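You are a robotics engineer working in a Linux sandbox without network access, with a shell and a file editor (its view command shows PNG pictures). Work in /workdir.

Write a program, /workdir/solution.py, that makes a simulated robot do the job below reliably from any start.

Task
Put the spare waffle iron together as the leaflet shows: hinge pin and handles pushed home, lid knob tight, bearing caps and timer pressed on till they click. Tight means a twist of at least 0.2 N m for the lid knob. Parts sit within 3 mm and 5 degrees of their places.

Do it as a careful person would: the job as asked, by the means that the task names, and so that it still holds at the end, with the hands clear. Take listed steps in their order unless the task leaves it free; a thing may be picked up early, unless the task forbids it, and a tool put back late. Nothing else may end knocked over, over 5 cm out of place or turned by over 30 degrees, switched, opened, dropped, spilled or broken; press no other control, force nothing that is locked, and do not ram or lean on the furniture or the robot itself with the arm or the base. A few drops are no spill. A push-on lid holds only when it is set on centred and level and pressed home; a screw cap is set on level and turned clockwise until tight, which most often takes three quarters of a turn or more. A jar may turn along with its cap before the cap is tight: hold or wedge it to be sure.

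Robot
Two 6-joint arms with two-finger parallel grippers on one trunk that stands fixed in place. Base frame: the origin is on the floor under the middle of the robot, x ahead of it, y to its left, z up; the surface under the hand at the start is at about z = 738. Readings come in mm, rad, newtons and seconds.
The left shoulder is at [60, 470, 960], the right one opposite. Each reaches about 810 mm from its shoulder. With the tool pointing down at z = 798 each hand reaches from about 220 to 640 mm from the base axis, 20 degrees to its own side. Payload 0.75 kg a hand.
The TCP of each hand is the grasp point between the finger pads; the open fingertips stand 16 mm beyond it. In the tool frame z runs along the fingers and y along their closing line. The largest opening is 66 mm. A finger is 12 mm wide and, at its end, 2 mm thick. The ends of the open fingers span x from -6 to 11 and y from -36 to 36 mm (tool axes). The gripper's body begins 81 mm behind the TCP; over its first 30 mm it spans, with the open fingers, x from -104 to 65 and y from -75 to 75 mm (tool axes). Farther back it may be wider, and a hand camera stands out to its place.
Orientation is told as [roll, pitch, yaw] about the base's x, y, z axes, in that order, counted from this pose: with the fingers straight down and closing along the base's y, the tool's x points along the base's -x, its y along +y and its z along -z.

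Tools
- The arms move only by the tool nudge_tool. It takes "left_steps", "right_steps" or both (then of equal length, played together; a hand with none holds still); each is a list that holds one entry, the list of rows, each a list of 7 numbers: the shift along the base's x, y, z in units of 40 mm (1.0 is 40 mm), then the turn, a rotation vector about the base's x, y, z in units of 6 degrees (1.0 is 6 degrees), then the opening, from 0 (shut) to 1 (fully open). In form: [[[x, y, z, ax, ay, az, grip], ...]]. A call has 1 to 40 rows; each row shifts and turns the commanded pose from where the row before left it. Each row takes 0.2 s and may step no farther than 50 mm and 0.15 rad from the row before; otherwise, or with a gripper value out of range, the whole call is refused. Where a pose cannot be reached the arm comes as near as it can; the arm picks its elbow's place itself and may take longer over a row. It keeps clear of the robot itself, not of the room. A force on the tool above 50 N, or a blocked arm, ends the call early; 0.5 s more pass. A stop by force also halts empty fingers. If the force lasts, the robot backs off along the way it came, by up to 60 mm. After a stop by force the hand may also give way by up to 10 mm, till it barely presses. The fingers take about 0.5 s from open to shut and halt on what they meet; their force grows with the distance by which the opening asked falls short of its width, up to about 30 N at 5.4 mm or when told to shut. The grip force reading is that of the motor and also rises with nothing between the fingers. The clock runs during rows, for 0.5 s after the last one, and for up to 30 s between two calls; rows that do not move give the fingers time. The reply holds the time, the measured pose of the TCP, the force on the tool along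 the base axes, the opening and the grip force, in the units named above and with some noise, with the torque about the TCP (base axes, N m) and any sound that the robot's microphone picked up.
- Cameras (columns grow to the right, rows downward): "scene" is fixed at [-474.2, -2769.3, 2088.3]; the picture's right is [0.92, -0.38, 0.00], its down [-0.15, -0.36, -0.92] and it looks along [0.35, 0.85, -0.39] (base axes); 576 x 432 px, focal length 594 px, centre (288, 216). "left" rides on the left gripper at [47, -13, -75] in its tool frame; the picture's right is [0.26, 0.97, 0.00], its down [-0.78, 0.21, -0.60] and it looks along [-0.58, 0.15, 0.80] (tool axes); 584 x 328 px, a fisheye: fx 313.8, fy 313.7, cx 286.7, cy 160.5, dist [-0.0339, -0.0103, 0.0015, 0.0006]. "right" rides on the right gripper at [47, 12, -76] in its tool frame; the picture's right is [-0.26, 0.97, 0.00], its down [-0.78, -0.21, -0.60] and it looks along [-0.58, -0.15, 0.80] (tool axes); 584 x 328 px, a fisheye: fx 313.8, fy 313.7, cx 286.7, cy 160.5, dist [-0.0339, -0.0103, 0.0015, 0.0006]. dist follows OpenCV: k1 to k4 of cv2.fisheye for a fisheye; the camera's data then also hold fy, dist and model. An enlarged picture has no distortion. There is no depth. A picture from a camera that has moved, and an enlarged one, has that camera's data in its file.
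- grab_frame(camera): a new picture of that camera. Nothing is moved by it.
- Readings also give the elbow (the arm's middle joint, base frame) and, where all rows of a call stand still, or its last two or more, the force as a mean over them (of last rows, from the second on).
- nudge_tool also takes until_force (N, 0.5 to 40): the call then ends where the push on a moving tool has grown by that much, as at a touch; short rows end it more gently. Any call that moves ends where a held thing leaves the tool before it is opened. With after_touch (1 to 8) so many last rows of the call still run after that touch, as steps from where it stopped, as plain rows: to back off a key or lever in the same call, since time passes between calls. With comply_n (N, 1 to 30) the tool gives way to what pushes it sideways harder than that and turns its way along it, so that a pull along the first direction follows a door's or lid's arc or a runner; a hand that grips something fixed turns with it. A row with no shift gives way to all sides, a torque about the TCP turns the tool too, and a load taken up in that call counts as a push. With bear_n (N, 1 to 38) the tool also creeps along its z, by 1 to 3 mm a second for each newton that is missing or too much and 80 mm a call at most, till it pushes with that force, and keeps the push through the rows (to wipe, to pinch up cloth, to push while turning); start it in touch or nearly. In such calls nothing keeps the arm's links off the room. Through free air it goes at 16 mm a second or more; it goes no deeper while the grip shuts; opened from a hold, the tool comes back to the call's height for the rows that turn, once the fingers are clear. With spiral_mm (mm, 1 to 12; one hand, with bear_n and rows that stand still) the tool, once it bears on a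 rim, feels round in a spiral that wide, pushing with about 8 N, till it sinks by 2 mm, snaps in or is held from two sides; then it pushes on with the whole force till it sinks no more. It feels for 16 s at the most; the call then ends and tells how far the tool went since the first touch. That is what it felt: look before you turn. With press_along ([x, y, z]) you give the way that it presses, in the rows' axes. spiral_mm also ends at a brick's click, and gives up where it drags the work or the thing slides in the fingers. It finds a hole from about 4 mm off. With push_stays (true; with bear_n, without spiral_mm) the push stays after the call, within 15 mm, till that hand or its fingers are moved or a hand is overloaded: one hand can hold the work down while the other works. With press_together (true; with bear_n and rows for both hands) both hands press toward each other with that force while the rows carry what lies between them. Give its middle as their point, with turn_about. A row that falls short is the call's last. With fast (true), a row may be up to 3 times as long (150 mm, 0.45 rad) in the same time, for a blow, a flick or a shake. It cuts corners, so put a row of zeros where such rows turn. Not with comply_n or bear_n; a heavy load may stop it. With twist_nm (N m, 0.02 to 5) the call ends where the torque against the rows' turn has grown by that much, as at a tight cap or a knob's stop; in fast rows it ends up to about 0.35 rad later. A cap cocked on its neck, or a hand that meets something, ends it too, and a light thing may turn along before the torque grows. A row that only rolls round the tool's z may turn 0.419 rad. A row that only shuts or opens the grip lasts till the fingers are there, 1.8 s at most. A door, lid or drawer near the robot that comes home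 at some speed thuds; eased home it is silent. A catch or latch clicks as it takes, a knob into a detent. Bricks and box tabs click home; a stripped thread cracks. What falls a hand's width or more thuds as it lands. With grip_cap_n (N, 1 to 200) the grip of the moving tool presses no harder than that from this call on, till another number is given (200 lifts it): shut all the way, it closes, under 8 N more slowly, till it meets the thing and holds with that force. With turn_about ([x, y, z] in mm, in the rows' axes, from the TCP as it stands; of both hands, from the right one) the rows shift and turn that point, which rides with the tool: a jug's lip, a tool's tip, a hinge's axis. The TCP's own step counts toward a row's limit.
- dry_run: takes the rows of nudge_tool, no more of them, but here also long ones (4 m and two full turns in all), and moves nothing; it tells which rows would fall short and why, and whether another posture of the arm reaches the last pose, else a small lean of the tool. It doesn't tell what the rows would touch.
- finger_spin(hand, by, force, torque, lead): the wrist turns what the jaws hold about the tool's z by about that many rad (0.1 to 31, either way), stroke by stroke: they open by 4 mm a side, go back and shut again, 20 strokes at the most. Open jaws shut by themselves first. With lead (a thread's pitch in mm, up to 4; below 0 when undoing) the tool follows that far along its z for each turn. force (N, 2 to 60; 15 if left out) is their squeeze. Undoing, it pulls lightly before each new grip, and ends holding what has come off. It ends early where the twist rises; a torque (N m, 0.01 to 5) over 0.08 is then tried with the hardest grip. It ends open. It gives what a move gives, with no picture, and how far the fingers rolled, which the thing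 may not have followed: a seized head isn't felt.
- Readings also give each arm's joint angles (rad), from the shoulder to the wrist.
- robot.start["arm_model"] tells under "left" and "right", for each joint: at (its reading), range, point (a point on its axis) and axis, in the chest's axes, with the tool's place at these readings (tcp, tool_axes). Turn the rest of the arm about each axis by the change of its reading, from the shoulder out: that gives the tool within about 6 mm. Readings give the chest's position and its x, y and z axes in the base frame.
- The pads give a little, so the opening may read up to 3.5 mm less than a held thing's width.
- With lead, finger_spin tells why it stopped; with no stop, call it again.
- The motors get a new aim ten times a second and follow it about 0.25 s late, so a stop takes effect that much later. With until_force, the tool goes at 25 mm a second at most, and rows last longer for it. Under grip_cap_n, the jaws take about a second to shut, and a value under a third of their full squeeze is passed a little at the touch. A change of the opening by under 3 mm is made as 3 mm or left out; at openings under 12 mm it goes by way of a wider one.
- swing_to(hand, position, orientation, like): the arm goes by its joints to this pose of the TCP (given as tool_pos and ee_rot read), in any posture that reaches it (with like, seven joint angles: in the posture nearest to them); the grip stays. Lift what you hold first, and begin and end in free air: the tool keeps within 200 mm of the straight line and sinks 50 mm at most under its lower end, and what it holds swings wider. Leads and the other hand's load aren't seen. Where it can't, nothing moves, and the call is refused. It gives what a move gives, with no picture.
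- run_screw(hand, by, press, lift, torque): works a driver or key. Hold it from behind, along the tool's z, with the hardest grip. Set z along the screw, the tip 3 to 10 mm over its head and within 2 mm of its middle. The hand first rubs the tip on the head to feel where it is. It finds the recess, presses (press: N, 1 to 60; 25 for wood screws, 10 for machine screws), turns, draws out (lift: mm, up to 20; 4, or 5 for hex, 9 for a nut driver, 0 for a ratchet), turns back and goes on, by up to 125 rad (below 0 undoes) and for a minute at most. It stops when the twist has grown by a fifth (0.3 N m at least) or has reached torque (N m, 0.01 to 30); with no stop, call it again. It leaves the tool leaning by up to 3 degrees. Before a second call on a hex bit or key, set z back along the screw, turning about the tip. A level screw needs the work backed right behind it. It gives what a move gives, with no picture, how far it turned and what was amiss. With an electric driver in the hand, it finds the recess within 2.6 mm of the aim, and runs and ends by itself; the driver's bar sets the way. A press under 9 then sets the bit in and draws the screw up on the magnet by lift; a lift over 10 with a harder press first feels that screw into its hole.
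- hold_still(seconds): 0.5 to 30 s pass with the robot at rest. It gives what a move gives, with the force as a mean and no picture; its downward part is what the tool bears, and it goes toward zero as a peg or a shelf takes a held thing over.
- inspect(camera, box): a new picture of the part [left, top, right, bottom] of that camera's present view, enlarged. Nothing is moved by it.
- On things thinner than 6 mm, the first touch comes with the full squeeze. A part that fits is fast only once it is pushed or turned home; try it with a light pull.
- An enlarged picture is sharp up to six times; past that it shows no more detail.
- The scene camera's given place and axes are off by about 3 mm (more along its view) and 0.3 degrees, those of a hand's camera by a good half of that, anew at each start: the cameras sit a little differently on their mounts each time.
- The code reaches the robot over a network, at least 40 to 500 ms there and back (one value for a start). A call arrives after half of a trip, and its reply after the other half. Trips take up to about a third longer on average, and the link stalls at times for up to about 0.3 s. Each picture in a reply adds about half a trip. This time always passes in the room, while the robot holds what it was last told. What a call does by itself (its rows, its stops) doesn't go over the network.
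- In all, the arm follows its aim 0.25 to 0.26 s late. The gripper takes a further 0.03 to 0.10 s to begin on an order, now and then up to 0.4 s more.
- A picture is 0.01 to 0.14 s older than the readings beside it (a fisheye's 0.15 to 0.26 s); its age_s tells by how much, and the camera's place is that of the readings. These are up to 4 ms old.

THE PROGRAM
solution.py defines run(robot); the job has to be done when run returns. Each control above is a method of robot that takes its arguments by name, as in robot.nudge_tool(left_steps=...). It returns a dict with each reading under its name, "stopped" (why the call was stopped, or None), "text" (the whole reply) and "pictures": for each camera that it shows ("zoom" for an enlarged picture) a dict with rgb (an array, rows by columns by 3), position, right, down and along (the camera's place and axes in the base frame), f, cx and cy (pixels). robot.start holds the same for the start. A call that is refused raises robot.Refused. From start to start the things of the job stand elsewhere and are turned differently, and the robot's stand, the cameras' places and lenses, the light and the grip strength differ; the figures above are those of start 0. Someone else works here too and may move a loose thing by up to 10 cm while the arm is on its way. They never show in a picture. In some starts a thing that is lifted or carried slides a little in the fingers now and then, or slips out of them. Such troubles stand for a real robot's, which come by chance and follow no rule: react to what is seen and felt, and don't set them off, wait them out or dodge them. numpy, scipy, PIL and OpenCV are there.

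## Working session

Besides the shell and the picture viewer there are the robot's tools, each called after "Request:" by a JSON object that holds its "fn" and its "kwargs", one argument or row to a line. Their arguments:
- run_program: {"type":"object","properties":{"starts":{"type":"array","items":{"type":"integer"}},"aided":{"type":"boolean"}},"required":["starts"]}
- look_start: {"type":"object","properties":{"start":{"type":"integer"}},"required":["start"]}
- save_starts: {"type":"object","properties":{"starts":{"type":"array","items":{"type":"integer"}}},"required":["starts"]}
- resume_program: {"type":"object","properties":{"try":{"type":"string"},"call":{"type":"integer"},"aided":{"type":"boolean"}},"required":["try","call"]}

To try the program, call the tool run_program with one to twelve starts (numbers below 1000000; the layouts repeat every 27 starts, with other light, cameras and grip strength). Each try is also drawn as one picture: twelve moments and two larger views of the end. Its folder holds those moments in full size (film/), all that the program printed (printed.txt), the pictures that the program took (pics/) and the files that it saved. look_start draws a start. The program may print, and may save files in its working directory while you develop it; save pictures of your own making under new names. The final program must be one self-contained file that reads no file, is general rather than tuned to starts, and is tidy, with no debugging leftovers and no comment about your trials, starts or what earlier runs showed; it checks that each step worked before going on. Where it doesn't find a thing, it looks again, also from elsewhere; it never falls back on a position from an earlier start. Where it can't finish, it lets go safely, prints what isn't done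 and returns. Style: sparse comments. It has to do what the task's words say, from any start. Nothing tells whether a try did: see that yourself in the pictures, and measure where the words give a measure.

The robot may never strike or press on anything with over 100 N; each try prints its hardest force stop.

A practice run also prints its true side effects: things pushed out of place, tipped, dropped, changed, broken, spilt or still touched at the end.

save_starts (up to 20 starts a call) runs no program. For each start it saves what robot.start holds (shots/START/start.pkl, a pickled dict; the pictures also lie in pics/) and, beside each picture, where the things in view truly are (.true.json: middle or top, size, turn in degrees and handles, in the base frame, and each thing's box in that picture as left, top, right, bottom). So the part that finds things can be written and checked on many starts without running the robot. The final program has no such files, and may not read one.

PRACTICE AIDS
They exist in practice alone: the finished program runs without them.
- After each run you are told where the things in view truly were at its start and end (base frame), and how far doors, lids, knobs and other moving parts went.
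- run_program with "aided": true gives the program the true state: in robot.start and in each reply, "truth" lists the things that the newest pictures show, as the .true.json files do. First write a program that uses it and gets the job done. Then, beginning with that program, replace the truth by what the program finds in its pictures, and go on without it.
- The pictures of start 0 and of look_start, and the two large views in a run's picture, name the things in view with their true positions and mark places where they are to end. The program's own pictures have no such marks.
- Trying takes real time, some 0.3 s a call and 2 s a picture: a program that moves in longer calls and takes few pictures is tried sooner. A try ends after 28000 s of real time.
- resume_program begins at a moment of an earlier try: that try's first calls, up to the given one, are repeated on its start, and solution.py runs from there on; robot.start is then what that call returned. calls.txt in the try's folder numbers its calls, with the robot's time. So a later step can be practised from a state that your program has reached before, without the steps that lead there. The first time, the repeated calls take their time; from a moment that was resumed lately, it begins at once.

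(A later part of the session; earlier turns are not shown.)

```bash
cd /workdir; cat src/h_world.py
```

```text
# ---------------------------------------------------------------- moving and looking

class Trouble(Exception):
    """A step that did not work."""


class Part(Body):
    def __init__(self, belief, kind, parent, local, cov):
        super().__init__(belief, parent, local, cov, kind.shape)
        self.kind, self.fitted = kind, False

    def centre(self):
        return apply(self.pose(), self.shape.middle)

    def rides_on(self, body):
        return self.parent is body or (isinstance(self.parent, Part) and self.parent.rides_on(body))


class Room:
    """What one arm and its load have to keep clear of."""

    def __init__(self, world, arm, partner=True, without=None):
        self.arm, self.floor, self.partner = arm, world.table.local[2, 3], partner
        other = world.other(arm)
        things = [apply(p.pose(), p.kind.skin) for p in world.parts if not p.rides_on(arm) and p is not without]
        self.things = cKDTree(np.vstack([world.leaflet] + things), balanced_tree=False)
        self.other_hand = cKDTree(apply(other.pose(), hand_points(other.width)))
        self.other_limbs = cKDTree(other.limbs())

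    def from_partner(self, q, P=None):
        P, limbs = apply(self.arm.pose(q), hand_points(66))[::3] if P is None else P, self.arm.limbs(q)
        return min(nearest(self.other_hand, P, 65).min() - 25, nearest(self.other_limbs, P, 110).min() - 70,
                   nearest(self.other_hand, limbs, 110).min() - 70, nearest(self.other_limbs, limbs, 150).min() - 110)

    def clearance(self, q, width, load=None):
        """How far the arm at q stays from everything, up to 40 mm; load is points in the tool's axes."""
        P = hand_points(width)
        slack = np.clip(-0.12 * (P[:, 2] + 15), 0, 9)
        if load is not None:
            P, slack = np.vstack([P, load]), np.r_[slack, np.zeros(len(load))]
        P = apply(self.arm.pose(q), P)
        return min(self.from_partner(q, P[::3]) if self.partner else 40, (nearest(self.things, P, 50) - slack).min(),
                   nearest(self.things, self.arm.limbs(q), 90).min() - 50, (P[:, 2] - slack).min() - self.floor, 40)


def nearest(tree, points, most):
    return tree.query(points, distance_upper_bound=most)[0]


class Rig:
    """The robot with what it knows of the table."""

    def __init__(self, robot):
        self.robot, self.belief = robot, Belief()
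        self.left, self.right = self.arms = [Arm(hand, robot.start, self.belief) for hand in SIDE]
        self.table = Body(self.belief, None, flat(0, 0, 740), spread(0, 0, 7, 0, 0, 0))
        self.parts, self.leaflet, self.clicks = [], np.zeros((1, 3)), 0

    def other(self, arm):
        return self.right if arm is self.left else self.left

    def note(self, reply):
        for arm in self.arms:
            arm.note(reply)
        self.reply = reply
        self.clicks += "snap" in reply.get("heard", "") or "click" in reply.get("heard", "")
        return reply

    def send(self, plans, **how):
        """Plays rows for one or both arms; False if they were cut short."""
        count = max(len(rows) for rows in plans.values())
        for first in range(0, count, 40):
            steps = {arm.hand + "_steps": [(rows + arm.still(count - len(rows)))[first:first + 40]]
                     for arm, rows in plans.items()}
            reply = self.note(self.robot.nudge_tool(**steps, **how))
            short = bool(reply["stopped"]) or any("out of reach" in key for key in reply)
            if short or "bear_n" in how or "comply_n" in how:
                for arm in plans:
                    arm.lose_track()
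            if short:
                return False
        return True

    def get_in_step(self, arm):
        """Rows count from the robot's own aim; a swing on the spot makes that known again."""
        if not arm.in_step:
            T = arm.command
            try:
                self.note(self.robot.swing_to(
                    hand=arm.hand, position=T[:3, 3].tolist(), like=np.insert(arm.q, 2, 0).tolist(),
                    orientation=Rotation.from_matrix(T[:3, :3] @ DOWN).as_euler("xyz").tolist()))
                arm.in_step = True
            except self.robot.Refused:
                pass

    def set_grip(self, arm, width):
        arm.grip = float(np.clip(width / 66, 0, 1))
        self.send({arm: arm.still(4)})

    def line(self, arm, A, B, step):
        far, turned = gap(A, B)
        n = int(max(far / step, turned * 300 / step)) + 1
        path = [arm.joints(blend(A, B, (k + 1) / n), 0.0) for k in range(n)]
        return None if any(q is None for q in path) else path

    def glide(self, arm, T, step=12.0, **how):
        """A straight move of the tool."""
        path = self.line(arm, arm.pose(), T, step)
        if path is None:
            raise Trouble(f"the {arm.hand} hand does not reach")
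        self.get_in_step(arm)
        free = self.send({arm: arm.rows(path) + arm.still(2)}, **how)
        if free and arm.touching is None:
            arm.learn()
        return free

    def settle(self, arm, goal, within=0.8, tries=4):
        """Repeats small moves till the tool is at the pose that goal() gives."""
        for _ in range(tries):
            far, turned = gap(arm.pose(), goal())
            if far < within and turned < within * DEG:
                break
            self.glide(arm, goal(), 6.0)

    def load_of(self, arm):
        carried = [apply(inv(arm.pose()) @ p.pose(), p.kind.coarse) for p in self.parts if p.rides_on(arm)]
        return thinned(np.vstack(carried), 12.0) if carried else None

    def raised(self, arm, q, height):
        """A pose above q, drawn in towards the shoulder as far as it has to be."""
        T = shifted(arm.pose(q), height * EZ)
        inward = unit((shoulder(arm.hand) - T[:3, 3]) * (1, 1, 0))
        return next((B for B in (shifted(T, inward * d) for d in range(0, 200, 20))
                     if arm.joints(B) is not None), None)

    def route(self, arm, q, room):
        """Legs of a way to q: straight up, across by the joints, straight down."""
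        load, step = self.load_of(arm), 34.0 if arm.held is None else 24.0
        width = max(arm.width, 66 * arm.grip)
        ends = [(arm.pose(e)[:3, 3], min(room.clearance(e, width, load), 18) - 2) for e in (arm.q, q)]
        best = -99, None
        for up, down in sorted(((a, b) for a in (0, 50, 110, 180, 260) for b in (0, 50, 110, 180, 260)), key=sum):
            A, B = self.raised(arm, arm.q, up), self.raised(arm, q, down)
            if A is None or B is None:
                continue
            a, b = arm.joints(A), arm.joints(B)
            n = int(max(np.abs(b - a) * (650, 650, 500, 300, 300, 270)) / step) + 1
            legs = [self.line(arm, arm.pose(), A, 0.7 * step) if up else [], list(np.linspace(a, b, n + 1)[1:]),
                    self.line(arm, B, arm.pose(q), 0.7 * step) if down else []]
            if any(leg is None for leg in legs):
                continue
            worst = 0
            for p in sum(legs, []):
                need = min([18] + [c + 0.12 * np.linalg.norm(arm.pose(p)[:3, 3] - at) for at, c in ends])
                worst = min(worst, room.clearance(p, width, load) - need)
                if worst < best[0]:
                    break
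            if worst > best[0]:
                best = worst, legs
            if worst == 0:
                break
        return best[1] if best[0] > -7 else None

    def travel(self, arm, T):
        q = arm.joints(T)
        legs = None if q is None else self.route(arm, q, Room(self, arm))
        if legs is None:
            raise Trouble(f"no free way for the {arm.hand} hand")
        self.get_in_step(arm)
        rows = sum((arm.rows(leg) + arm.still(2) for leg in legs if leg), [])
        if not self.send({arm: rows}):
            raise Trouble(f"the {arm.hand} hand was stopped on its way")
        arm.learn()

    def viewpoints(self, arm, target, distance, steepness, pixel=(290, 115)):
        """Reachable tool poses that show the target from the given steepness, the handiest first."""
        ray = arm.eye.local[:3, :3] @ arm.lens.T[:3, :3].T @ arm.lens.rays(pixel)
        side = unit(np.cross(ray, EX))
        M = np.array([ray, side, np.cross(ray, side)])
        outward, found = np.arctan2(*(target - shoulder(arm.hand))[1::-1]), []
        for elevation in steepness:
            for bearing in outward + np.arange(-90, 91, 15) * DEG:
                for roll in (0, -0.5, 0.5):
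                    R = rz(bearing) @ ry(elevation * DEG) @ rx(roll) @ M
                    T = pose(target - R @ (ray * distance + arm.eye.local[:3, 3]), R)
                    q = arm.joints(T, 0.12)
                    if q is not None:
                        found.append((abs(q[3]) + 0.5 * abs(q[5]) + 0.015 * abs(elevation - steepness[0]), T))
        return [T for _, T in sorted(found, key=lambda f: f[0])]

    def go_to_any(self, arm, poses):
        room = Room(self, arm)
        for T in poses:
            if room.clearance(arm.joints(T), 66, self.load_of(arm)) > 25:
                try:
                    self.travel(arm, T)
                    return True
                except Trouble:
                    pass
        return False

    def picture(self, arm, at=None, size=None):
        """A view of the hand's camera; if a point is given, enlarged to so many mm around it."""
        if at is None:
            pic = self.robot.grab_frame(camera=arm.hand)["pictures"][arm.hand]
        else:
            P, limit = apply(inv(arm.eye.pose()), at), vec(*arm.lens.rgb.shape[1::-1])
            half = np.clip(size / 2 * arm.lens.f[0] / np.linalg.norm(P), 45, limit[1] / 2)
            middle = np.clip(arm.lens.pixels(P), half, limit - half)
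            box = np.r_[middle - half, middle + half].astype(int).tolist()
            pic = self.robot.inspect(camera=arm.hand, box=box)["pictures"]["zoom"]
        view = View(pic)
        view.arm = arm
        arm.mask(view)
        return view

    def in_the_way(self, view, part):
        back, other = inv(view.arm.eye.pose()), self.other(view.arm)
        sight = unit(apply(back, part.centre()))
        near = [(p.shape, back @ p.pose()) for p in self.parts if p is not part and np.linalg.norm(
            np.cross(sight, apply(back, p.centre()))) < p.shape.size + part.shape.size]
        return near + [(hand_shape(other.width), back @ other.pose())]

    def measure(self, view, part, least=0.42):
        """Fits a part to a view and takes that in; None if the view does not show enough of it."""
        C, _, S = self.belief.relative(view.arm.eye, part)
        fit = Fit(view, part.shape, C, S, self.in_the_way(view, part))
        if fit.trace().weight.sum() < 14:
            return None
        fit = fit.best(self.belief.dice)
        good = fit.shown > 12 and fit.match > least and fit.strain < 35
        if good:
            self.belief.take(view.arm.eye, part, fit)
        self.record(view, part, fit, good)
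        return good

    def record(self, view, part, fit, good):
        pass

    def measure_all(self, view, first=None, within=420):
        eye = view.arm.eye.pose()[:3, 3]
        parts = [p for p in self.parts if p is first or np.linalg.norm(p.centre() - eye) < within]
        return {p: self.measure(view, p) for p in sorted(parts, key=lambda p: (p is not first, -p.shape.size))}

    def calibrate_mount(self, arm):
        for width in (40, 66):
            self.set_grip(arm, width)
            view = self.picture(arm, arm.pose()[:3, 3], 95)
            view.free = view.rgb.max(2) > 0
            C, _, S = self.belief.relative(arm.eye, arm.fingers)
            fit = Fit(view, finger_edges(arm.width), C, S).best(self.belief.dice)
            if fit.match > 0.45:
                self.belief.take(arm.eye, arm.fingers, fit)
            self.record(view, arm.fingers, fit, fit.match > 0.45)
```

```bash
cd /workdir; cat src/f_arm.py src/d_parts.py
```

```text
# ---------------------------------------------------------------- the arms

DRAG, DRAG_BY_LOAD = vec(0.1, 0.27, 0.1, 0.14, 0.15, 0.14) * DEG, vec(0, 0.06, 0.06, 0, 0, 0) * DEG
GIVE = vec(0.88, 0.23, 0.23, 0.85, 0.9, 3.0) * DEG
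SAG = vec(0, 0.65, 0.6, 0, 0, 0)
Q_MID = vec(0.5, 0.3, 1.5, 0, 1.2, 0)
DRIFT = spread(0.45, 0.45, 0.45, 0.08, 0.08, 0.08)
FINGER = np.array([(-1.6, 0, 16), (8.5, 0, 16), (8.5, 1.3, 16), (-1.6, 1.3, 16), (18, 5, -34), (18, 25, -34),
                   (-29, 7, -60), (-29, 25, -60), (18, 7, -60), (18, 25, -60)])
KNUCKLE = np.array([(21 + 11 * np.cos(a), y, 11 * np.sin(a) - 46) for a in np.arange(12) * np.pi / 6 for y in (5, 26)]
                   + [(x, y, -66) for x in (-28, 24) for y in (6, 30)])


def corners(x, y, z):
    return np.array([(a, b, c) for a in x for b in y for c in z], float)


def crust(points, step):
    """Points all over the convex hull of some corners."""
    found = []
    for a, b, c in points[ConvexHull(points).simplices]:
        n = int(1.5 * np.linalg.norm([b - a, c - a, c - b], axis=1).max() / step) + 1
        i, j = np.nonzero(np.add.outer(np.arange(n + 1), np.arange(n + 1)) <= n)
        found.append(a + np.outer(i / n, b - a) + np.outer(j / n, c - a))
    return thinned(np.vstack(found), step)


JAW = [FINGER, KNUCKLE, corners((-26, 22), (5, 40), (-95, -64))]
PALM = [corners((-30, 25), pm(63), (-102, -74)), corners(pm(28), pm(32), (-220, -100)),
        corners((-112, -58), pm(22), (-137, -92)), corners((-60, -28), pm(20), (-137, -105)),
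        corners((25, 66), pm(26), (-102, -64))]
JAW_POINTS = np.vstack([crust(FINGER, 3.0)[crust(FINGER, 3.0)[:, 2] > -15]] + [crust(P, 9.0) for P in JAW])
PALM_POINTS = np.vstack([crust(P, 18.0) for P in PALM])
JAW_SOLIDS, PALM_SOLIDS = [hull(P) for P in JAW], [hull(P) for P in PALM]


def hand_points(width):
    jaw = JAW_POINTS + EY * width / 2
    return np.vstack([jaw, jaw * (1, -1, 1), PALM_POINTS])


def hand_shape(width):
    s = Shape(1)
    for body in PALM_SOLIDS:
        s.solid(body)
    for body in JAW_SOLIDS:
        for k in BOTH:
            s.solid(Convex(body.n * (1, k, 1), body.d + body.n[:, 1] * width / 2))
    return s


def finger_edges(width):
    s = Shape(1.5)
    for k in BOTH:
        back, front, outer, heel, brow = [(x, k * (y + width / 2), z) for x, y, z in (
            (-1.62, -0.13, 16), (8.45, -0.13, 16), (8.45, 1.14, 16), (-23.5, 5.94, -45), (15.65, 18.96, -22))]
        s.line(front, back, (0, -k, 0), EZ, weight=3)
        s.line(back, heel, (0, -k, 0), (-1, 0, 0.15))
        s.line(outer, brow, (0, k, 0.4), (1, 0, 0.25))
    return s.done()


def read_pose(reply, hand):
    roll, pitch, yaw = reply[hand + "_ee_rot"]
    return pose(reply[hand + "_tool_pos"], rz(yaw) @ ry(pitch) @ rx(roll) @ DOWN)


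class Arm:
    """One arm: where its tool truly is, and the rows that bring it somewhere in spite of play and sag."""

    def __init__(self, hand, start, belief):
        self.hand, self.belief = hand, belief
        self.errors = np.zeros(36)
        deviation = np.r_[vec(1.5, 0.6, 0.6, 3.5, 2.5, 4) * DEG, np.full(6, 0.25 * DEG),
                          vec(0, 0.03, 0.08, 0.3, 0.3, 0) * DEG, 5, 5, 5, np.full(3, 0.35 * DEG),
                          0.8, 0.8, 0.8, np.full(3, 0.1 * DEG), np.sqrt(np.diag(DRIFT))]
        belief.add(self, np.diag(deviation ** 2))
        self.held = self.hold = self.touching = self.eased = self.q = None
        self.borne, self.borne_at = 0.0, np.zeros(3)
        self.grip, self.bias, self.side, self.pushing = 1.0, np.zeros(6), np.zeros(6), np.zeros(3)
        self.note(start)
        self.lose_track()
        self.given_mount = inv(read_pose(start, hand)) @ Camera(start["pictures"][hand]).T
        self.lens = Camera(start["pictures"][hand])
        self.eye = Body(belief, self, self.given_mount, spread(1.8, 1.8, 1.8, 0.17, 0.17, 0.17))
        self.fingers = Body(belief, self, np.eye(4), np.zeros((6, 6)))

    def note(self, reply):
        q = np.delete(np.array(reply[self.hand + "_joint angles"], float), 2)
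        finer = joints_for(self.hand, read_pose(reply, self.hand))
        if finer is not None and np.abs(finer - q).max() < 0.004:
            q = finer
        if self.q is not None:
            far, turned = gap(forward(self.hand, q), forward(self.hand, self.q))
            kept = np.exp(-far / 200 - turned / 1.5)
            self.errors[30:] *= kept
            self.belief.fade(slice(self.at.stop - 6, self.at.stop), kept, (1 - kept ** 2) * DRIFT)
        self.q = self.last = q
        self.width = reply[self.hand + "_gripper_width"]
        self.force = np.array(reply.get(self.hand + "_mean force", reply[self.hand + "_contact_force"]))

    def load(self, q):
        return weight_torques(self.hand, q) + torques(self.hand, q, -EZ * self.borne, self.borne_at)

    def _offsets(self, q):
        e = self.errors
        return e[:6] + e[6:12] * (q - Q_MID) + e[12:18] * self.load(q)

    def _ends(self):
        S = pose(shoulder(self.hand))
        return S @ screw(self.errors[18:24]) @ inv(S), screw(self.errors[24:30] + self.errors[30:])

    def pose(self, q=None):
        q = self.q if q is None else q
        base, tool = self._ends()
        return base @ forward(self.hand, q + self._offsets(q)) @ tool

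    def joints(self, T, margin=0.05):
        """The readings at which the tool truly is at T, or None."""
        base, tool = self._ends()
        q = joints_for(self.hand, inv(base) @ T @ inv(tool))
        if q is None:
            return None
        q = q - self._offsets(q - self.errors[:6])
        inside = np.all(q > Q_LOW + margin) and np.all(q < Q_HIGH - margin)
        return q if inside and q[2] > 0.3 + margin and q[4] > 0.15 + margin else None

    def slopes(self):
        axes, points, T = arm_axes(self.hand, self.q + self._offsets(self.q))
        J = np.vstack([(np.cross(axes, T[:3, 3] - points) @ T[:3, :3]).T, (axes @ T[:3, :3]).T])
        G = np.zeros((6, len(self.belief.P)))
        G[:, self.at] = np.hstack([J, J * (self.q - Q_MID), J * self.load(self.q),
                                   adjoint(inv(T) @ pose(shoulder(self.hand))), np.eye(6), np.eye(6)])
        return G

    def shift(self, dx):
        self.errors = self.errors + dx

    def sag(self, q):
        return GIVE * (self.load(q) - (1 - SAG) * weight_torques(self.hand, q))

    def drag(self, q):
        """How far friction lets each joint trail its aim."""
        return DRAG + DRAG_BY_LOAD * np.abs(self.load(q))

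    def softness(self, way):
        """How far the tool gives along a direction, in mm for each newton."""
        return 1000 * GIVE @ torques(self.hand, self.q, way) ** 2

    def rows(self, path, push=None):
        """Rows for a list of joint readings; push is a force that the tool is to exert at the end."""
        rows, self.eased = [], None
        for k, q in enumerate(path):
            drag = self.drag(q)
            self.side = np.clip(self.side + (q - self.last) / (0.04 * DEG + 0.1 * drag), -1, 1)
            self.aim = q - self.sag(q) - self.bias + self.side * drag
            if push is not None:
                self.aim = self.aim + GIVE * torques(self.hand, q, push[k])
            rows += self.rows_to(forward(self.hand, self.aim))
            self.last = q
        return rows

    def rows_to(self, T):
        shift = T[:3, 3] - self.command[:3, 3]
        turn = rotvec(T[:3, :3] @ self.command[:3, :3].T)
        n = int(max(np.linalg.norm(shift) / 48, np.linalg.norm(turn) / 0.145)) + 1
        self.command = T
        return [[*map(float, shift / 40 / n), *map(float, turn / (6 * DEG) / n), self.grip]] * n

    def still(self, count):
        return [[0.0] * 6 + [self.grip]] * count

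    def learn(self):
        """After a move through free air: correct the sag by where the joints came to rest."""
        off, drag = self.q - self.aim - self.sag(self.q) - self.bias, self.drag(self.q)
        sliding = np.abs(self.side) > 0.9
        beyond = off - np.clip(off, -drag, drag)
        self.bias += np.where(sliding, 0.5 * (off + self.side * drag + beyond), beyond)
        self.side = np.clip(-(self.q - self.aim - self.sag(self.q) - self.bias) / drag, -1, 1)

    def lose_track(self):
        """After a stop or a seeking move the robot's own aim lies about where the arm is."""
        self.side[:] = 0
        self.aim = self.q - self.sag(self.q) - self.bias
        self.command, self.in_step = forward(self.hand, self.aim), False

    def limbs(self, q=None):
        elbow, wrist, _ = arm_points(self.hand, self.q if q is None else q)
        return np.vstack([np.linspace(shoulder(self.hand), elbow, 6)[2:], np.linspace(elbow, wrist, 9)[1:]])

    def mask(self, view):
        covered = np.zeros(view.free.shape, np.uint8)
        back = inv(self.eye.local)
        for k in BOTH:
            for piece in (FINGER, KNUCKLE):
                P = apply(back, (piece + EY * self.width / 2) * (1, k, 1))
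                P = P[P[:, 2] > 1]
                rim = P[ConvexHull(P[:, :2] / P[:, 2:]).vertices]
                rim = np.concatenate([np.linspace(rim[i - 1], rim[i], 8) for i in range(len(rim))])
                cv2.fillPoly(covered, [np.clip(view.cam.pixels(rim), -9000, 9000).round().astype(np.int32)], 1)
        grow = 2 * int(1.5 + view.cam.f[0] / 300) + 1
        view.free = (cv2.dilate(covered, np.ones((grow, grow))) == 0) & (view.rgb.max(2) > 0)


# ---------------------------------------------------------------- the parts, in mm from the middle of their foot

BOTH = (-1, 1)


def frame_shape(s):
    s.box(pm(170), pm(105), (2, 17), r=3)
    s.prism(rectangle(pm(105.5), pm(95.5)), (17, 20), caps=(INNER, CREASE), sides=False)
    s.prism(rectangle(pm(101.5), pm(91.5))[::-1], (17, 20), caps=(INNER, CREASE), sides=False)
    s.solid(cuboid(pm(105.5), pm(95.5), (17, 20)), cuboid(pm(101.5), pm(91.5), (0, 50)))
    for x in (-150, 150):
        s.box(pm(15, x), pm(28), (17, 104), r=0.8, caps=(INNER, CREASE), solid=False)
        s.solid(cuboid(pm(15, x), pm(28), (17, 104)), cuboid(pm(8.2, x), pm(12.2), (90, 120)), r=1)
        s.prism(rectangle(pm(7, x), pm(11))[::-1], (90, 102.8), caps=(None, CREASE), sides=False)
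        s.prism(rectangle(pm(8.2, x), pm(12.2))[::-1], (90, 104), caps=(None, CREASE), sides=False)
    s.patch(pm(22, 140), pm(20, -71.7), 17.3)
    s.ring(4, 19, (1, 0), (0, 1), centre=(-140, -72))


def pan_shape(s):
    for k in BOTH:
        for a, b, out in (((k * 100, -80), (k * 100, 80), k * EX), ((-90, k * 90), (90, k * 90), k * EY)):
            c, d = a - 2 * out[:2], b - 2 * out[:2]
            s.line((*a, 16.3), (*b, 16.3), out, EZ)
            s.line((*c, 16.3), (*d, 16.3), -out, EZ)
            s.line((*a, 0), (*b, 0), out, -EZ, r=3)
            s.line((*c, 2), (*d, 2), -out, EZ, INNER)
        s.box(pm(22), pm(1.5, k * 88.5), (17, 32))
    s.solid(cuboid(pm(100), pm(90), (0, 16.3)), cuboid(pm(98), pm(88), (2, 50)), r=2)


def block_shape(s):
    half = [(19, 12), (19, 38.5), (17.5, 40), (12.9, 40), (11.4, 38.5), (11.4, 28)]
    s.prism(half + [(-y, z) for y, z in half[::-1]], pm(12), "x")
    s.box(pm(6.5), pm(10.5), (0, 12), caps=(CREASE, None))
    s.solid(cuboid(pm(12), pm(19), (12, 28)))
    for k in BOTH:
        s.solid(hull([(x, k * y, z) for x in pm(12) for y, z in half]))


def knuckle(s, y, z, keep):
    s.rod(9, y, (z, -116), "y")
    for end, k in zip(y, BOTH):
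        s.ring(9, end, (1, 0), (0, k), centre=(z, -116), axis="y", keep=keep)
        s.ring(4.6, end, (-1, 0), (0, k), centre=(z, -116), axis="y")


def housing_shape(s):
    for radius, k in ((95, 1), (89.5, -1)):
        s.ring(radius, 26, (k, 0), (0, 1), keep=lambda P: np.abs(P[:, 0]) > 0.19)
    s.ring(95, 0, (1, 0), (0, -1), r=2)
    s.ring(88, 4, (-1, 0), (0, 1), INNER)
    s.rod(95, (3, 26), solid=False)
    s.solid(drum(95, (0, 26)), drum(89.5, (4, 99)), r=2)
    s.box((-168, -94), pm(11), (15.4, 26), skip=(1,))
    s.box((94, 180), pm(11), (15.4, 26), skip=(3,))
    s.box((180, 250), pm(7.3), (16, 26), skip=(3,))
    for k in BOTH:
        for j in BOTH:
            s.line((j * 15.7, k * 88.5, 26), (j * 15.7, k * 93.5, 26), (-j, 0, 0), EZ)
        knuckle(s, pm(5, k * 21), 40, lambda P: P[:, 2] > -0.6)
        s.box((-120, -93), pm(5, k * 21), (14, 24), skip=(1,))


def cap_shape(s):
    s.box(pm(15.5), pm(24.5), (30, 36), r=1.5)
    for k in BOTH:
        s.box(pm(15.5), pm(6, k * 18.5), (0, 30), caps=(CREASE, None), solid=False, skip=(1 - k,))
        s.solid(cuboid(pm(15.5), pm(6, k * 18.5), (0, 30)), cuboid(pm(12.5), pm(19.5), (-5, 50)))
        for j in BOTH:
            s.line((j * 15.5, k * 12.5, 1), (j * 15.5, k * 12.5, 30), (j, 0, 0), (0, -k, 0))
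            s.line((j * 12.5, k * 12.5, 1), (j * 12.5, k * 12.5, 30), (-j, 0, 0), (0, -k, 0))


def handle_shape(s):
    s.prism(rectangle(pm(12), (0, 20)), (-37, 31), "x")
    s.solid(cuboid((-37, 31), pm(12), (0, 20)), cuboid((-50, 20), pm(8), pm(6.1, 10)))
    s.box((31, 37), pm(12), (0, 20), r=1.5)
    s.prism(rectangle(pm(8), pm(6.1, 10))[::-1], (-35.4, 20), "x", caps=(CREASE, None), sides=False)


def eared_shape(s):
    s.ring(87, 25, (1, 0), (0, 1), keep=lambda P: np.abs(P[:, 0]) > 0.16)
    s.ring(81.1, 25, (-1, 0), (0, 1))
    s.ring(87, 0, (1, 0), (0, -1), r=1)
    s.rod(87, (2, 25), solid=False)
    s.solid(drum(87, (0, 25)), drum(81.1, (10, 99)), r=1)
    for k in BOTH:
        s.box(pm(14), pm(14, k * 101), (13.2, 25), skip=(1 - k,))
    for i in range(-3, 4):
        for j in range(-3, 4):
            if i * i + j * j <= 9:
                s.box(pm(6.15, i * 23), pm(6.15, j * 23), (10, 18), caps=(None, CREASE), sides=False)


def bossed_shape(s):
    s.ring(87, 14, (1, 0), (0, 1), r=1)
    s.ring(87, 5.3, (1, 0), (0, -1), r=1)
    s.rod(87, (6.3, 13), solid=False)
    s.solid(drum(87, (5.3, 14)), r=1.5)
    for radius, foot, top in ((11, 14, 36.7), (3.8, 36.7, 57)):
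        s.rod(radius, (foot, top))
        s.ring(radius, top, (1, 0), (0, 1), r=0.6)
        s.ring(radius, foot, (1, 0), (0, 1), INNER)


def lid_shape(s):
    s.ring(95, 0, (1, 0), (0, -1))
    s.rod(95, (0, 24.7))
    s.ring(95, 24.7, (1, 0), (1, 1))
    s.ring(84, 34.4, (1, 1), (0.1, 1))
    s.solid(drum(84, (0, 34.4)))
    s.ring(4.5, 35, (-1, 0), (0, 1))
    s.box((40.5, 75), pm(11.3), (35, 46), caps=(None, CREASE))
    s.box((96, 250), pm(7.1), (17, 27), skip=(3,))
    knuckle(s, pm(15), 10, lambda P: P[:, 0] < 0.5)
    s.box((-108, -94), pm(15), (8, 18), skip=(1,))


def pin_shape(s):
    s.box(pm(10), (-45, -15), (0, 20), r=2)
    s.rod(3.8, (-15, 45), (10, 0), "y")
    s.ring(3.8, 45, (1, 0), (0, 1), centre=(10, 0), axis="y", r=0.5)


def knob_shape(s):
    s.rod(15, (6.2, 18.6))
    s.ring(15, 18.6, (1, 0), (1, 1))
    s.ring(13.3, 21, (1, 1), (0, 1))
    s.ring(15, 6.2, (1, 0), (1, -1))
    s.solid(drum(13.3, (6, 21)))


def timer_shape(s):
    s.box(pm(24), pm(18), (10, 19.5), r=2)
    s.box(pm(24), pm(18), (0, 10), caps=(CREASE, None))
    s.patch(pm(19), (-1.4, 14.4), 19.7)
    s.ring(4.5, 20.5, (1, 0), (0, 1), centre=(0, -9.4))


class Kind:
    """turns: how many ways round it looks the same (0: any); centre: of its weight; weight: about, in N."""

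    def __init__(self, name, draw, step, turns, centre, weight):
        self.name, self.turns, self.centre, self.weight = name, turns, vec(*centre), weight
        self.shape = Shape(step)
        draw(self.shape)
        self.shape.done()
        self.skin = self.shape.skin(3.0)
        self.coarse = thinned(self.skin, 9.0)


FRAME = Kind("frame", frame_shape, 2.5, 1, (0, 0, 20), 12)
PAN = Kind("drip pan", pan_shape, 3, 2, (0, 0, 4), 2.0)
BLOCK = Kind("bearing block", block_shape, 1.5, 2, (0, 0, 21), 0.2)
HOUSING = Kind("housing", housing_shape, 2.5, 1, (8, 0, 12), 5.5)
CAP = Kind("bearing cap", cap_shape, 1.5, 2, (0, 0, 22), 0.2)
HANDLE = Kind("handle", handle_shape, 1.5, 1, (2, 0, 10), 0.2)
EARED = Kind("eared grid", eared_shape, 3, 2, (0, 0, 10), 2.0)
BOSSED = Kind("bossed grid", bossed_shape, 2.5, 0, (0, 0, 10), 2.0)
LID = Kind("lid", lid_shape, 2.5, 1, (12, 0, 22), 5.5)
PIN = Kind("hinge pin", pin_shape, 1.5, 1, (0, -18, 10), 0.3)
KNOB = Kind("lid knob", knob_shape, 1.5, 0, (0, 0, 12), 0.1)
TIMER = Kind("timer", timer_shape, 1.5, 1, (0, 0, 12), 0.2)
```

```bash
cd /workdir; cat src/j_table.py src/dev_log.py res.py lg.sh mk.sh
```

```text
# ---------------------------------------------------------------- making room, and drawing the frame within reach

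WORK_X, WORK_Y = 345, -130
CELL = 5.0


class Workplace(Hands):
    def of_kind(self, kind):
        return [p for p in self.parts if p.kind is kind]

    def plan_table(self):
        """The table reaches at least as far as the parts on it; the frame is to come to its near edge."""
        self.frame, self.housing, self.lid = (self.of_kind(kind)[0] for kind in (FRAME, HOUSING, LID))
        self.axes = flat(*self.frame.local[:2, 3], 0, yaw_of(self.frame.local))
        P = apply(inv(self.axes), np.vstack([apply(p.local, p.kind.coarse) for p in self.parts]))[:, :2]
        self.low, self.high = P.min(0), P.max(0)
        y = min(0, max(self.low[1] + 106, apply(inv(self.axes), (WORK_X, WORK_Y, 0))[1]))
        x = (WORK_Y - apply(self.axes, (0, y, 0))[1]) / self.axes[1, 0]
        self.stops = [vec(0, y), vec(x, y)]
        self.lanes = [(vec(-170, y - 105), vec(170, 105)), (vec(min(x, 0) - 170, y - 105), vec(max(x, 0) + 170, y + 105))]

    def footprint(self, kind, local):
        return thinned(apply(inv(self.axes) @ local, kind.coarse)[:, :2], 8.0)

    def from_lanes(self, P):
        return np.min([np.linalg.norm(P - np.clip(P, low, high), axis=-1) for low, high in self.lanes]
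                      + [np.full(P.shape[:-1], 999.0)], axis=0)

    def in_lane(self, part):
        return self.from_lanes(self.footprint(part.kind, part.local)).min() < 14

    def spots(self, part, rests, apart, ignore=(), also=()):
        """Free poses on the table for a part, each with the room that it has to spare."""
        origin = self.low - 320
        grid = np.moveaxis(np.indices(((self.high + 320 - origin) / CELL).astype(int)), 0, -1) * CELL + origin
        cells = lambda P: tuple(np.clip(np.round((P - origin) / CELL).astype(int), 0, np.array(grid.shape[:2]) - 1).T)
        empty = np.ones(grid.shape[:2], np.uint8)
        for P in [apply(p.pose(), p.kind.skin) for p in self.parts if p is not part and p not in ignore] + [
                self.leaflet, *also]:
            empty[cells(apply(inv(self.axes), P)[:, :2])] = 0
        room = np.minimum(cv2.distanceTransform(empty, cv2.DIST_L2, 5) * CELL - apart, self.from_lanes(grid) - 22)
        on_table = np.minimum(grid - self.low, self.high - grid).min(-1) - 12
        middles = grid[::2, ::2][on_table[::2, ::2] > 0]
        found = []
        for rest in rests:
            P = apply(rest, part.kind.coarse)
            spare = np.full(len(middles), 99.0)
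            for field, points in ((room, P), (on_table, P[P[:, 2] < 12])):
                for p in thinned(points[:, :2], 8.0 if part.kind in SMALL else 16.0):
                    spare = np.minimum(spare, field[cells(middles + p)])
            found += [(s, self.axes @ shifted(rest, (*m, 0))) for s, m in zip(spare, middles) if s > 0]
        return found

    def shift_to(self, part, arms, places, grips=None):
        """Brings a part to the best of some (cost, pose on the table)."""
        places = sorted(places, key=lambda p: p[0])
        places = places[:12] + places[12:400:12]
        plan = self.choose(arms, part, grips or every_grip(part.kind), [(c, self.table.pose() @ T) for c, T in places])
        if plan is None:
            raise Trouble(f"no way to move the {part.kind.name}")
        _, arm, grip, place = plan
        self.take(arm, part, grip)
        self.set_down(arm, inv(self.table.pose()) @ place)

    def park(self, part, also=()):
        """Lays a small part down upright where the right hand reaches it well."""
        rests = [flat(0, 0, 0, a * DEG) for a in (range(0, 360, 30) if part.kind.turns else (0,))]
        places = []
        for spare, T in self.spots(part, rests, 30, also=also):
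            out = (T[:3, 3] - shoulder("right"))[:2]
            far = np.linalg.norm(out)
            across = abs(unit(out) @ T[:2, 0 if part.kind is PIN else 1]) if part.kind.turns else 0
            cost = max(0, far - 490) / 100 * (1 + across) + max(0, 290 - far) / 40 + spare / 40
            places += [(cost, B) for B in ([T] if part.kind.turns else alike(part.kind, T)[::4])]
        self.shift_to(part, self.arms, places, every_grip(part.kind) + askew_grips(part.kind))

    def clear_spot(self, part, local):
        wanted = cKDTree(self.footprint(part.kind, local))
        for p in self.parts:
            if p.kind in SMALL and p.parent is self.table and wanted.query(self.footprint(p.kind, p.local))[0].min() < 28:
                self.park(p, [apply(local, part.kind.skin)])

    def stage_housing(self):
        """Lays the housing where both hands will reach it: its long stem at the frame's front left corner."""
        corner = self.axes @ flat(*self.stops[-1] + (-190, -105), 0)
        small = [p for p in self.parts if p.kind in SMALL]
        places = [(np.linalg.norm(apply(T, (250, 0, 0)) - corner[:3, 3]) / 25 + abs(yaw_of(inv(corner) @ T) + 0.42) * 2, T)
                  for _, T in self.spots(self.housing, [flat(0, 0, 0, -a * DEG) for a in (10, 17, 24, 31)], 16, small)]
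        if not places:
            raise Trouble("no room for the housing")
        best = min(places, key=lambda p: p[0])
        self.clear_spot(self.housing, best[1])
        self.shift_to(self.housing, [self.left], [best])

    def move_lid_aside(self):
        rest = flat(0, 0, 0, yaw_of(inv(self.axes) @ self.lid.local))
        small = [p for p in self.parts if p.kind in SMALL]
        places = [(np.linalg.norm(T[:3, 3] - self.lid.local[:3, 3]) / 100, T)
                  for _, T in self.spots(self.lid, [rest], 14, small)]
        if not places:
            raise Trouble("no room for the lid")
        best = min(places, key=lambda p: p[0])
        self.clear_spot(self.lid, best[1])
        self.shift_to(self.lid, [self.right], [best])

    def make_room(self):
        if self.in_lane(self.lid):
            self.move_lid_aside()
        self.stage_housing()
        while True:
            waiting = [p for p in self.parts if p.kind in SMALL and self.in_lane(p)]
            if not waiting:
                break
            self.park(min(waiting, key=lambda p: p.local[1, 3]))

    def frame_offset(self, stop):
        return apply(self.axes, (*stop, 0)) - self.frame.local[:3, 3]

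    def handiest(self, arm, part, grips, poses=()):
        """The best grip on a part that is to pass through the given poses."""
        room = Room(self, arm, partner=False)
        rate = lambda g: g.cost + max(self.stance(arm, T @ g.T) for T in (part.pose(), *poses))
        for grip in sorted(grips, key=rate):
            T = part.pose() @ grip.T
            if rate(grip) < np.inf and arm.joints(T @ pose(-55 * EZ)) is not None and room.clearance(
                    arm.joints(T), grip.opening) > 0.5:
                return grip
        raise Trouble(f"the {arm.hand} hand does not reach the {part.kind.name}")

    def drag_frame(self, arm, stop, press):
        frame, kept, start = self.frame, arm.bias.copy(), arm.pose()
        way = unit(self.frame_offset(stop))
        for _ in range(12):
            left = self.frame_offset(stop)
            if left @ way < 6:
                break
            was = arm.pose()[:3, 3]
            goal = pose((*(was + unit(left) * min(35, np.linalg.norm(left)))[:2], start[2, 3]), start[:3, :3])
            path = self.line(arm, arm.pose(), goal, 4.0)
            if path is None:
                break
            push = 8 * way - press * EZ
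            free = self.send({arm: arm.rows(path, np.linspace(arm.pushing, push, len(path))) + arm.still(2)})
            arm.pushing = push
            self.advanced(arm, lambda: goal, way, 8)
            if free:
                off = arm.q - path[-1]
                arm.bias += 0.5 * off
            frame.local = shifted(frame.local, (arm.pose()[:3, 3] - was) * (1, 1, 0))
            frame.loosen(lying(frame.local, 5, 2.5))
            if not free or not self.measure(self.picture(arm), frame):
                frame.loosen(lying(frame.local, 12, 4))
                break
        arm.bias = kept
        self.relax(arm)

    def pull_frame(self):
        """Hooks the fingertips behind the fence, and draws the frame to the table's near edge."""
        arm, frame, stop = self.right, self.frame, self.stops[0]
        grips = [Grip(vec(0, -84 - 7 * np.sin(a), 18 + 7 * np.cos(a) + 5.5 * np.sin(a)), k * EX, rx(a) @ -EZ, 34, 0)
                 for a in np.arange(0, 41, 5) * DEG for k in BOTH]
        grips = [g for g in grips if g.T[1, 0] < 0]
        grip = self.handiest(arm, frame, grips, [shifted(frame.pose(), self.frame_offset(stop))])
        self.reach_for(arm, frame, grip)
        self.advance(arm, lambda: frame.pose() @ grip.T, -EZ, 10.0, 6.0)
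        self.drag_frame(arm, stop, 12)
        self.glide(arm, shifted(arm.pose(), 15 * EZ), 5)
        self.draw_back(arm, grip.opening)
        self.sight(arm, frame)

    def hold_post(self, arm, poses=()):
        x = -150 * SIDE[arm.hand]
        grips = grips_at((x, 0, 72), EY, 56, lean=70, play=5) + grips_at((x, 0, 80), EX, 30, 0.3, 70)
        grip = self.handiest(arm, self.frame, grips, poses)
        self.reach_for(arm, self.frame, grip)
        self.set_grip(arm, 0)
        return grip

    def slide_frame(self):
        offset = self.frame_offset(self.stops[1])
        arm = self.left if offset[1] > 0 else self.right
        grip = self.hold_post(arm, [shifted(self.frame.pose(), offset)])
        self.drag_frame(arm, self.stops[1], 0)
        self.draw_back(arm, grip.opening)
        self.sight(arm, self.frame)

    def bring_frame(self):
        for _ in range(3):
            if self.frame_offset(self.stops[0]) @ self.axes[:3, 1] < -15:
                self.pull_frame()
        for _ in range(3):
            if abs(self.frame_offset(self.stops[1]) @ self.axes[:3, 0]) > 15:
                self.slide_frame()
        self.lanes = []


import pickle, time, copy
np.set_printoptions(suppress=True, precision=2, linewidth=200)
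OUT = open("out.txt", "w")
def say(*a):
    print(*a, file=OUT, flush=True)
NAMES = {'waffle iron frame': (FRAME, 0), 'drip pan': (PAN, 0), 'bearing block': (BLOCK, 0), 'iron housing': (HOUSING, -41), 'eared waffle grid': (EARED, 0),
         'bossed waffle grid': (BOSSED, 0), 'iron lid': (LID, -62.5), 'hinge pin': (PIN, 0), 'iron handle': (HANDLE, 0), 'bearing cap': (CAP, 0), 'lid knob': (KNOB, 0), 'clip-on timer': (TIMER, 0)}
def true_parts(reply):
    return [(NAMES[t['name']][0], flat(*t['centre'][:2], t['foot_top_z'][0], t['yaw'] * DEG) @ flat(NAMES[t['name']][1], 0, 0), t) for t in reply.get('truth', []) if t['name'] in NAMES]
def show(T):
    return '(%.1f %.1f %.1f | %.1f %.1f %.1f)' % (*T[:3, 3], *Rotation.from_matrix(T[:3, :3]).as_euler('xyz', degrees=True))
class Spy:
    def __init__(self, robot):
        self.robot, self.start, self.Refused, self.n, self.truth, self.pic = robot, robot.start, robot.Refused, 0, true_parts(robot.start), None
    def __getattr__(self, name):
        def call(**kw):
            r = getattr(self.robot, name)(**kw); self.n += 1
            if r.get('truth'): self.truth = true_parts(r)
            if r.get('pictures'): self.pic = list(r['pictures'].values())[0]
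            extra = {k: v for k, v in r.items() if not k.startswith(("left_", "right_", "chest", "stopped in")) and k not in ("text", "pictures", "truth", "time", "head pan, tilt") and v is not None and 'times;' not in k and 'joints allow' not in k and k not in ('taken', 'stops so far')}
            if extra: say('   !! call', self.n, name, str(extra)[:420])
            return r
        return call
class Logged:
    views = None
    def picture(self, arm, *a, **k):
        view = super().picture(arm, *a, **k)
        self.flush(); self.cur = (self.robot.n, view, [])
        if self.views is not None:
            self.views.append(dict(n=self.robot.n, hand=arm.hand, pic=self.robot.pic, reply={k: v for k, v in self.reply.items() if k not in ('pictures', 'truth')}, eye=arm.eye.pose(), truth=[(k.name, T) for k, T, t in self.robot.truth]))
        return view
    def flush(self):
        if getattr(self, 'cur', None):
            n, view, marks = self.cur
            im = (255 * (view.rgb / 255.) ** 0.75).astype(np.uint8); im[~view.free] = im[~view.free] // 2 + np.uint8([0, 0, 60])
            for uv, good in marks:
                for u in uv: cv2.circle(im, tuple(np.round(u * 8).astype(int)), 4, (0, 255, 0) if good else (255, 0, 255), -1, cv2.LINE_AA, 3)
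            cv2.putText(im, '%d %s' % (n, view.arm.hand), (3, 14), 0, 0.5, (255, 255, 0))
            cv2.imwrite('v%04d.jpg' % n, im[..., ::-1], [cv2.IMWRITE_JPEG_QUALITY, 90]); self.cur = None
    def record(self, view, part, fit, good):
        if getattr(self, 'cur', None) and self.cur[1] is view: self.cur[2].append((fit.trace().uv, good))
        name = part.kind.name if hasattr(part, 'kind') else 'fingers'
        err = ''
        ts = [T for k, T, t in self.robot.truth if hasattr(part, 'kind') and k is part.kind]
        if ts:
            P = part.pose(); T = min(ts, key=lambda T: np.linalg.norm(T[:3, 3] - P[:3, 3]))
            err = 'err %s %.1f' % (P[:3, 3] - T[:3, 3], wrap(yaw_of(P) - yaw_of(T), 2 * np.pi / part.kind.turns if part.kind.turns else 1e-9) / DEG)
        say('    v%d %s %-13s %s m%.2f n%3d s%4.1f d%s %s' % (self.robot.n, view.arm.hand[0], name, 'ok ' if good else 'BAD', fit.match, fit.shown, fit.strain, show(inv(fit.C0) @ fit.C), err))
    def advanced(self, arm, goal, way, force):
        say('      adv c%d %s F%.1f left %.1f off %s w%.1f f%s dq%s' % (self.robot.n, arm.hand[0], force, (goal()[:3, 3] - arm.pose()[:3, 3]) @ way, show(pose(arm.pose()[:3, 3] - goal()[:3, 3], arm.pose()[:3, :3] @ goal()[:3, :3].T)), arm.width, arm.force.round(), ((arm.aim + arm.sag(arm.q) - arm.q) / DEG).round(1)))
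    def take(self, arm, part, grip):
        T = part.pose() @ grip.T
        say('== take', part.kind.name, arm.hand, 'c%d r %.0f tilt %.0f slant %.0f' % (self.robot.n, np.linalg.norm((T[:3, 3] - shoulder(arm.hand))[:2]), np.arccos(-T[2, 2] * .99999) / DEG, grip.slant / DEG))
        super().take(arm, part, grip)
        say('   held w%.1f' % arm.width, show(inv(pose(PAD)) @ part.local @ grip.shut @ pose(PAD)))
    moves = None
    def send(self, plans, **how):
        r = super().send(plans, **how)
        if self.moves is not None:
            for arm in plans:
                self.moves.append(dict(n=self.robot.n, hand=arm.hand, q=arm.q.copy(), aim=arm.aim.copy(), side=arm.side.copy(), load=arm.load(arm.q), free=arm.touching is None and r, bias=arm.bias.copy(), force=arm.force, moment=np.array(self.reply[arm.hand + '_moment']), sag=arm.sag(arm.q), pushing=arm.pushing))
        return r

def save_state(w, name):
    robot, w.robot, cur, w.cur, views, w.views = w.robot, None, getattr(w, 'cur', None), None, w.views, None
    kinds = {id(k): n for n, k in globals().items() if isinstance(k, Kind)}; shapes = {id(k.shape): n for n, k in globals().items() if isinstance(k, Kind)}
    class P(pickle.Pickler):
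        def persistent_id(self, o):
            if id(o) in kinds: return ('k', kinds[id(o)])
            if id(o) in shapes: return ('s', shapes[id(o)])
            if isinstance(o, type) and globals().get(o.__name__) is o: return ('c', o.__name__)
    with open('state_%s_%d.pkl' % (name, robot.n), 'wb') as f: P(f).dump({k: v for k, v in w.__dict__.items() if k not in ('moves', 'reply')})
    say('## saved', name, robot.n)
    w.robot, w.cur, w.views = robot, cur, views
def load_state(cls, robot, blob, n):
    import io, base64, zlib
    class U(pickle.Unpickler):
        def persistent_load(self, p):
            return globals()[p[1]].shape if p[0] == 's' else globals()[p[1]]
    w = cls.__new__(cls); w.__dict__.update(U(io.BytesIO(zlib.decompress(base64.b64decode(blob)))).load()); w.robot = Spy(robot); w.robot.n = n
    return w
def truth_init(w):
    zt = w.robot.truth[0][1][2, 3]
    for k, T, t in w.robot.truth:
        w.parts.append(Part(w.belief, k, w.table, shifted(T, (0, 0, -zt)), spread(3, 3, 0.15, 0.05, 0.05, 1)))
    w.leaflet = apply(w.of_kind(FRAME)[0].pose(), crust(corners(pm(260), (135, 345), (0, 275)), 12.0))
    for arm in w.arms: w.rest(arm)
    for arm in w.arms: w.calibrate_mount(arm)
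    for arm, spots in ((w.right, ((600, -170), (380, -150), (690, -640), (390, -560))), (w.left, ((600, -100), (380, -80), (400, 230), (680, 380)))):
        for spot in spots:
            w.go_to_any(arm, w.viewpoints(arm, vec(*spot, 740), 450, (70, 60, 50), (290, 150)))
            w.measure_all(w.picture(arm), within=620)
        w.rest(arm)
def finish(w):
    w.flush(); pickle.dump(w.moves, open('moves.pkl', 'wb'))
    if w.views is not None: pickle.dump(w.views, open('views.pkl', 'wb'))
def _report(self, part, seat):
    tr = ''
    ts = [t for k, T, t in self.robot.truth if k is part.kind]
    if ts:
        t = min(ts, key=lambda t: np.linalg.norm(np.array(t['centre']) - part.centre()))
        tr = 'truth %s z%s yaw %s' % (t['centre'], t['foot_top_z'], t['yaw'])
    say('   REPORT c%d' % self.robot.n, part.kind.name, 'vs seat', show(inv(seat.pose()) @ part.pose()), tr)
Logged.report = _report
def run_steps(w, first, last):
    w.frame.fitted = True
    for k, (step, *how) in enumerate(w.steps()):
        if first <= k <= last:
            say('#### step', k, step.__name__, 'c%d t%.0f cpu%.0f' % (w.robot.n, w.reply['time'], time.process_time()))
            step(*how); save_state(w, 's%d' % (k + 1))
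def patch(w):
    w.clicks = getattr(w, "clicks", 0)
    for arm in w.arms:
        arm.eased = None
        if not hasattr(arm, 'borne'): arm.borne, arm.borne_at = 0.0, np.zeros(3)
"""res.py RUN STATE 'code' -> builds solution.py that resumes there"""
import sys,glob,base64,zlib,subprocess,re
f=glob.glob(f'runs/{sys.argv[1]}/state_{sys.argv[2]}_*.pkl')[0]; n=int(f[:-4].split('_')[-1])
code=sys.argv[3]
if code.endswith('.py'): code=open(code).read()
blob=base64.b64encode(zlib.compress(open(f,'rb').read())).decode()
body='\n'.join('        '+l for l in code.split('\n'))
open('tmp/exp.py','w').write(f'''
class Dev(Logged, Job): pass
BLOB = "{blob}"
def run(robot):
    import traceback
    w = load_state(Dev, robot, BLOB, {n}); w.views = []; w.moves = []; w.reply = robot.start
    patch(w)
    try:
{body}
    except Exception:
        traceback.print_exc(file=OUT)
    finish(w)
''')
subprocess.run('./mk.sh src/dev_log.py tmp/exp.py',shell=True); print('resume',sys.argv[1],'call',n)
#!/bin/bash
# lg.sh RUN [regex of kinds to show views for]
awk -v pat="${2:-XXX}" '/^    v[0-9]/ { if ($0 ~ pat || $0 ~ /BAD/) print; next } {print}' runs/$1/out.txt | cut -c1-${3:-175}
#!/bin/bash
# usage: mk.sh extra files...
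cat src/[a-z]_*.py "$@" > solution.py && python -m py_compile solution.py && wc -l solution.py
```

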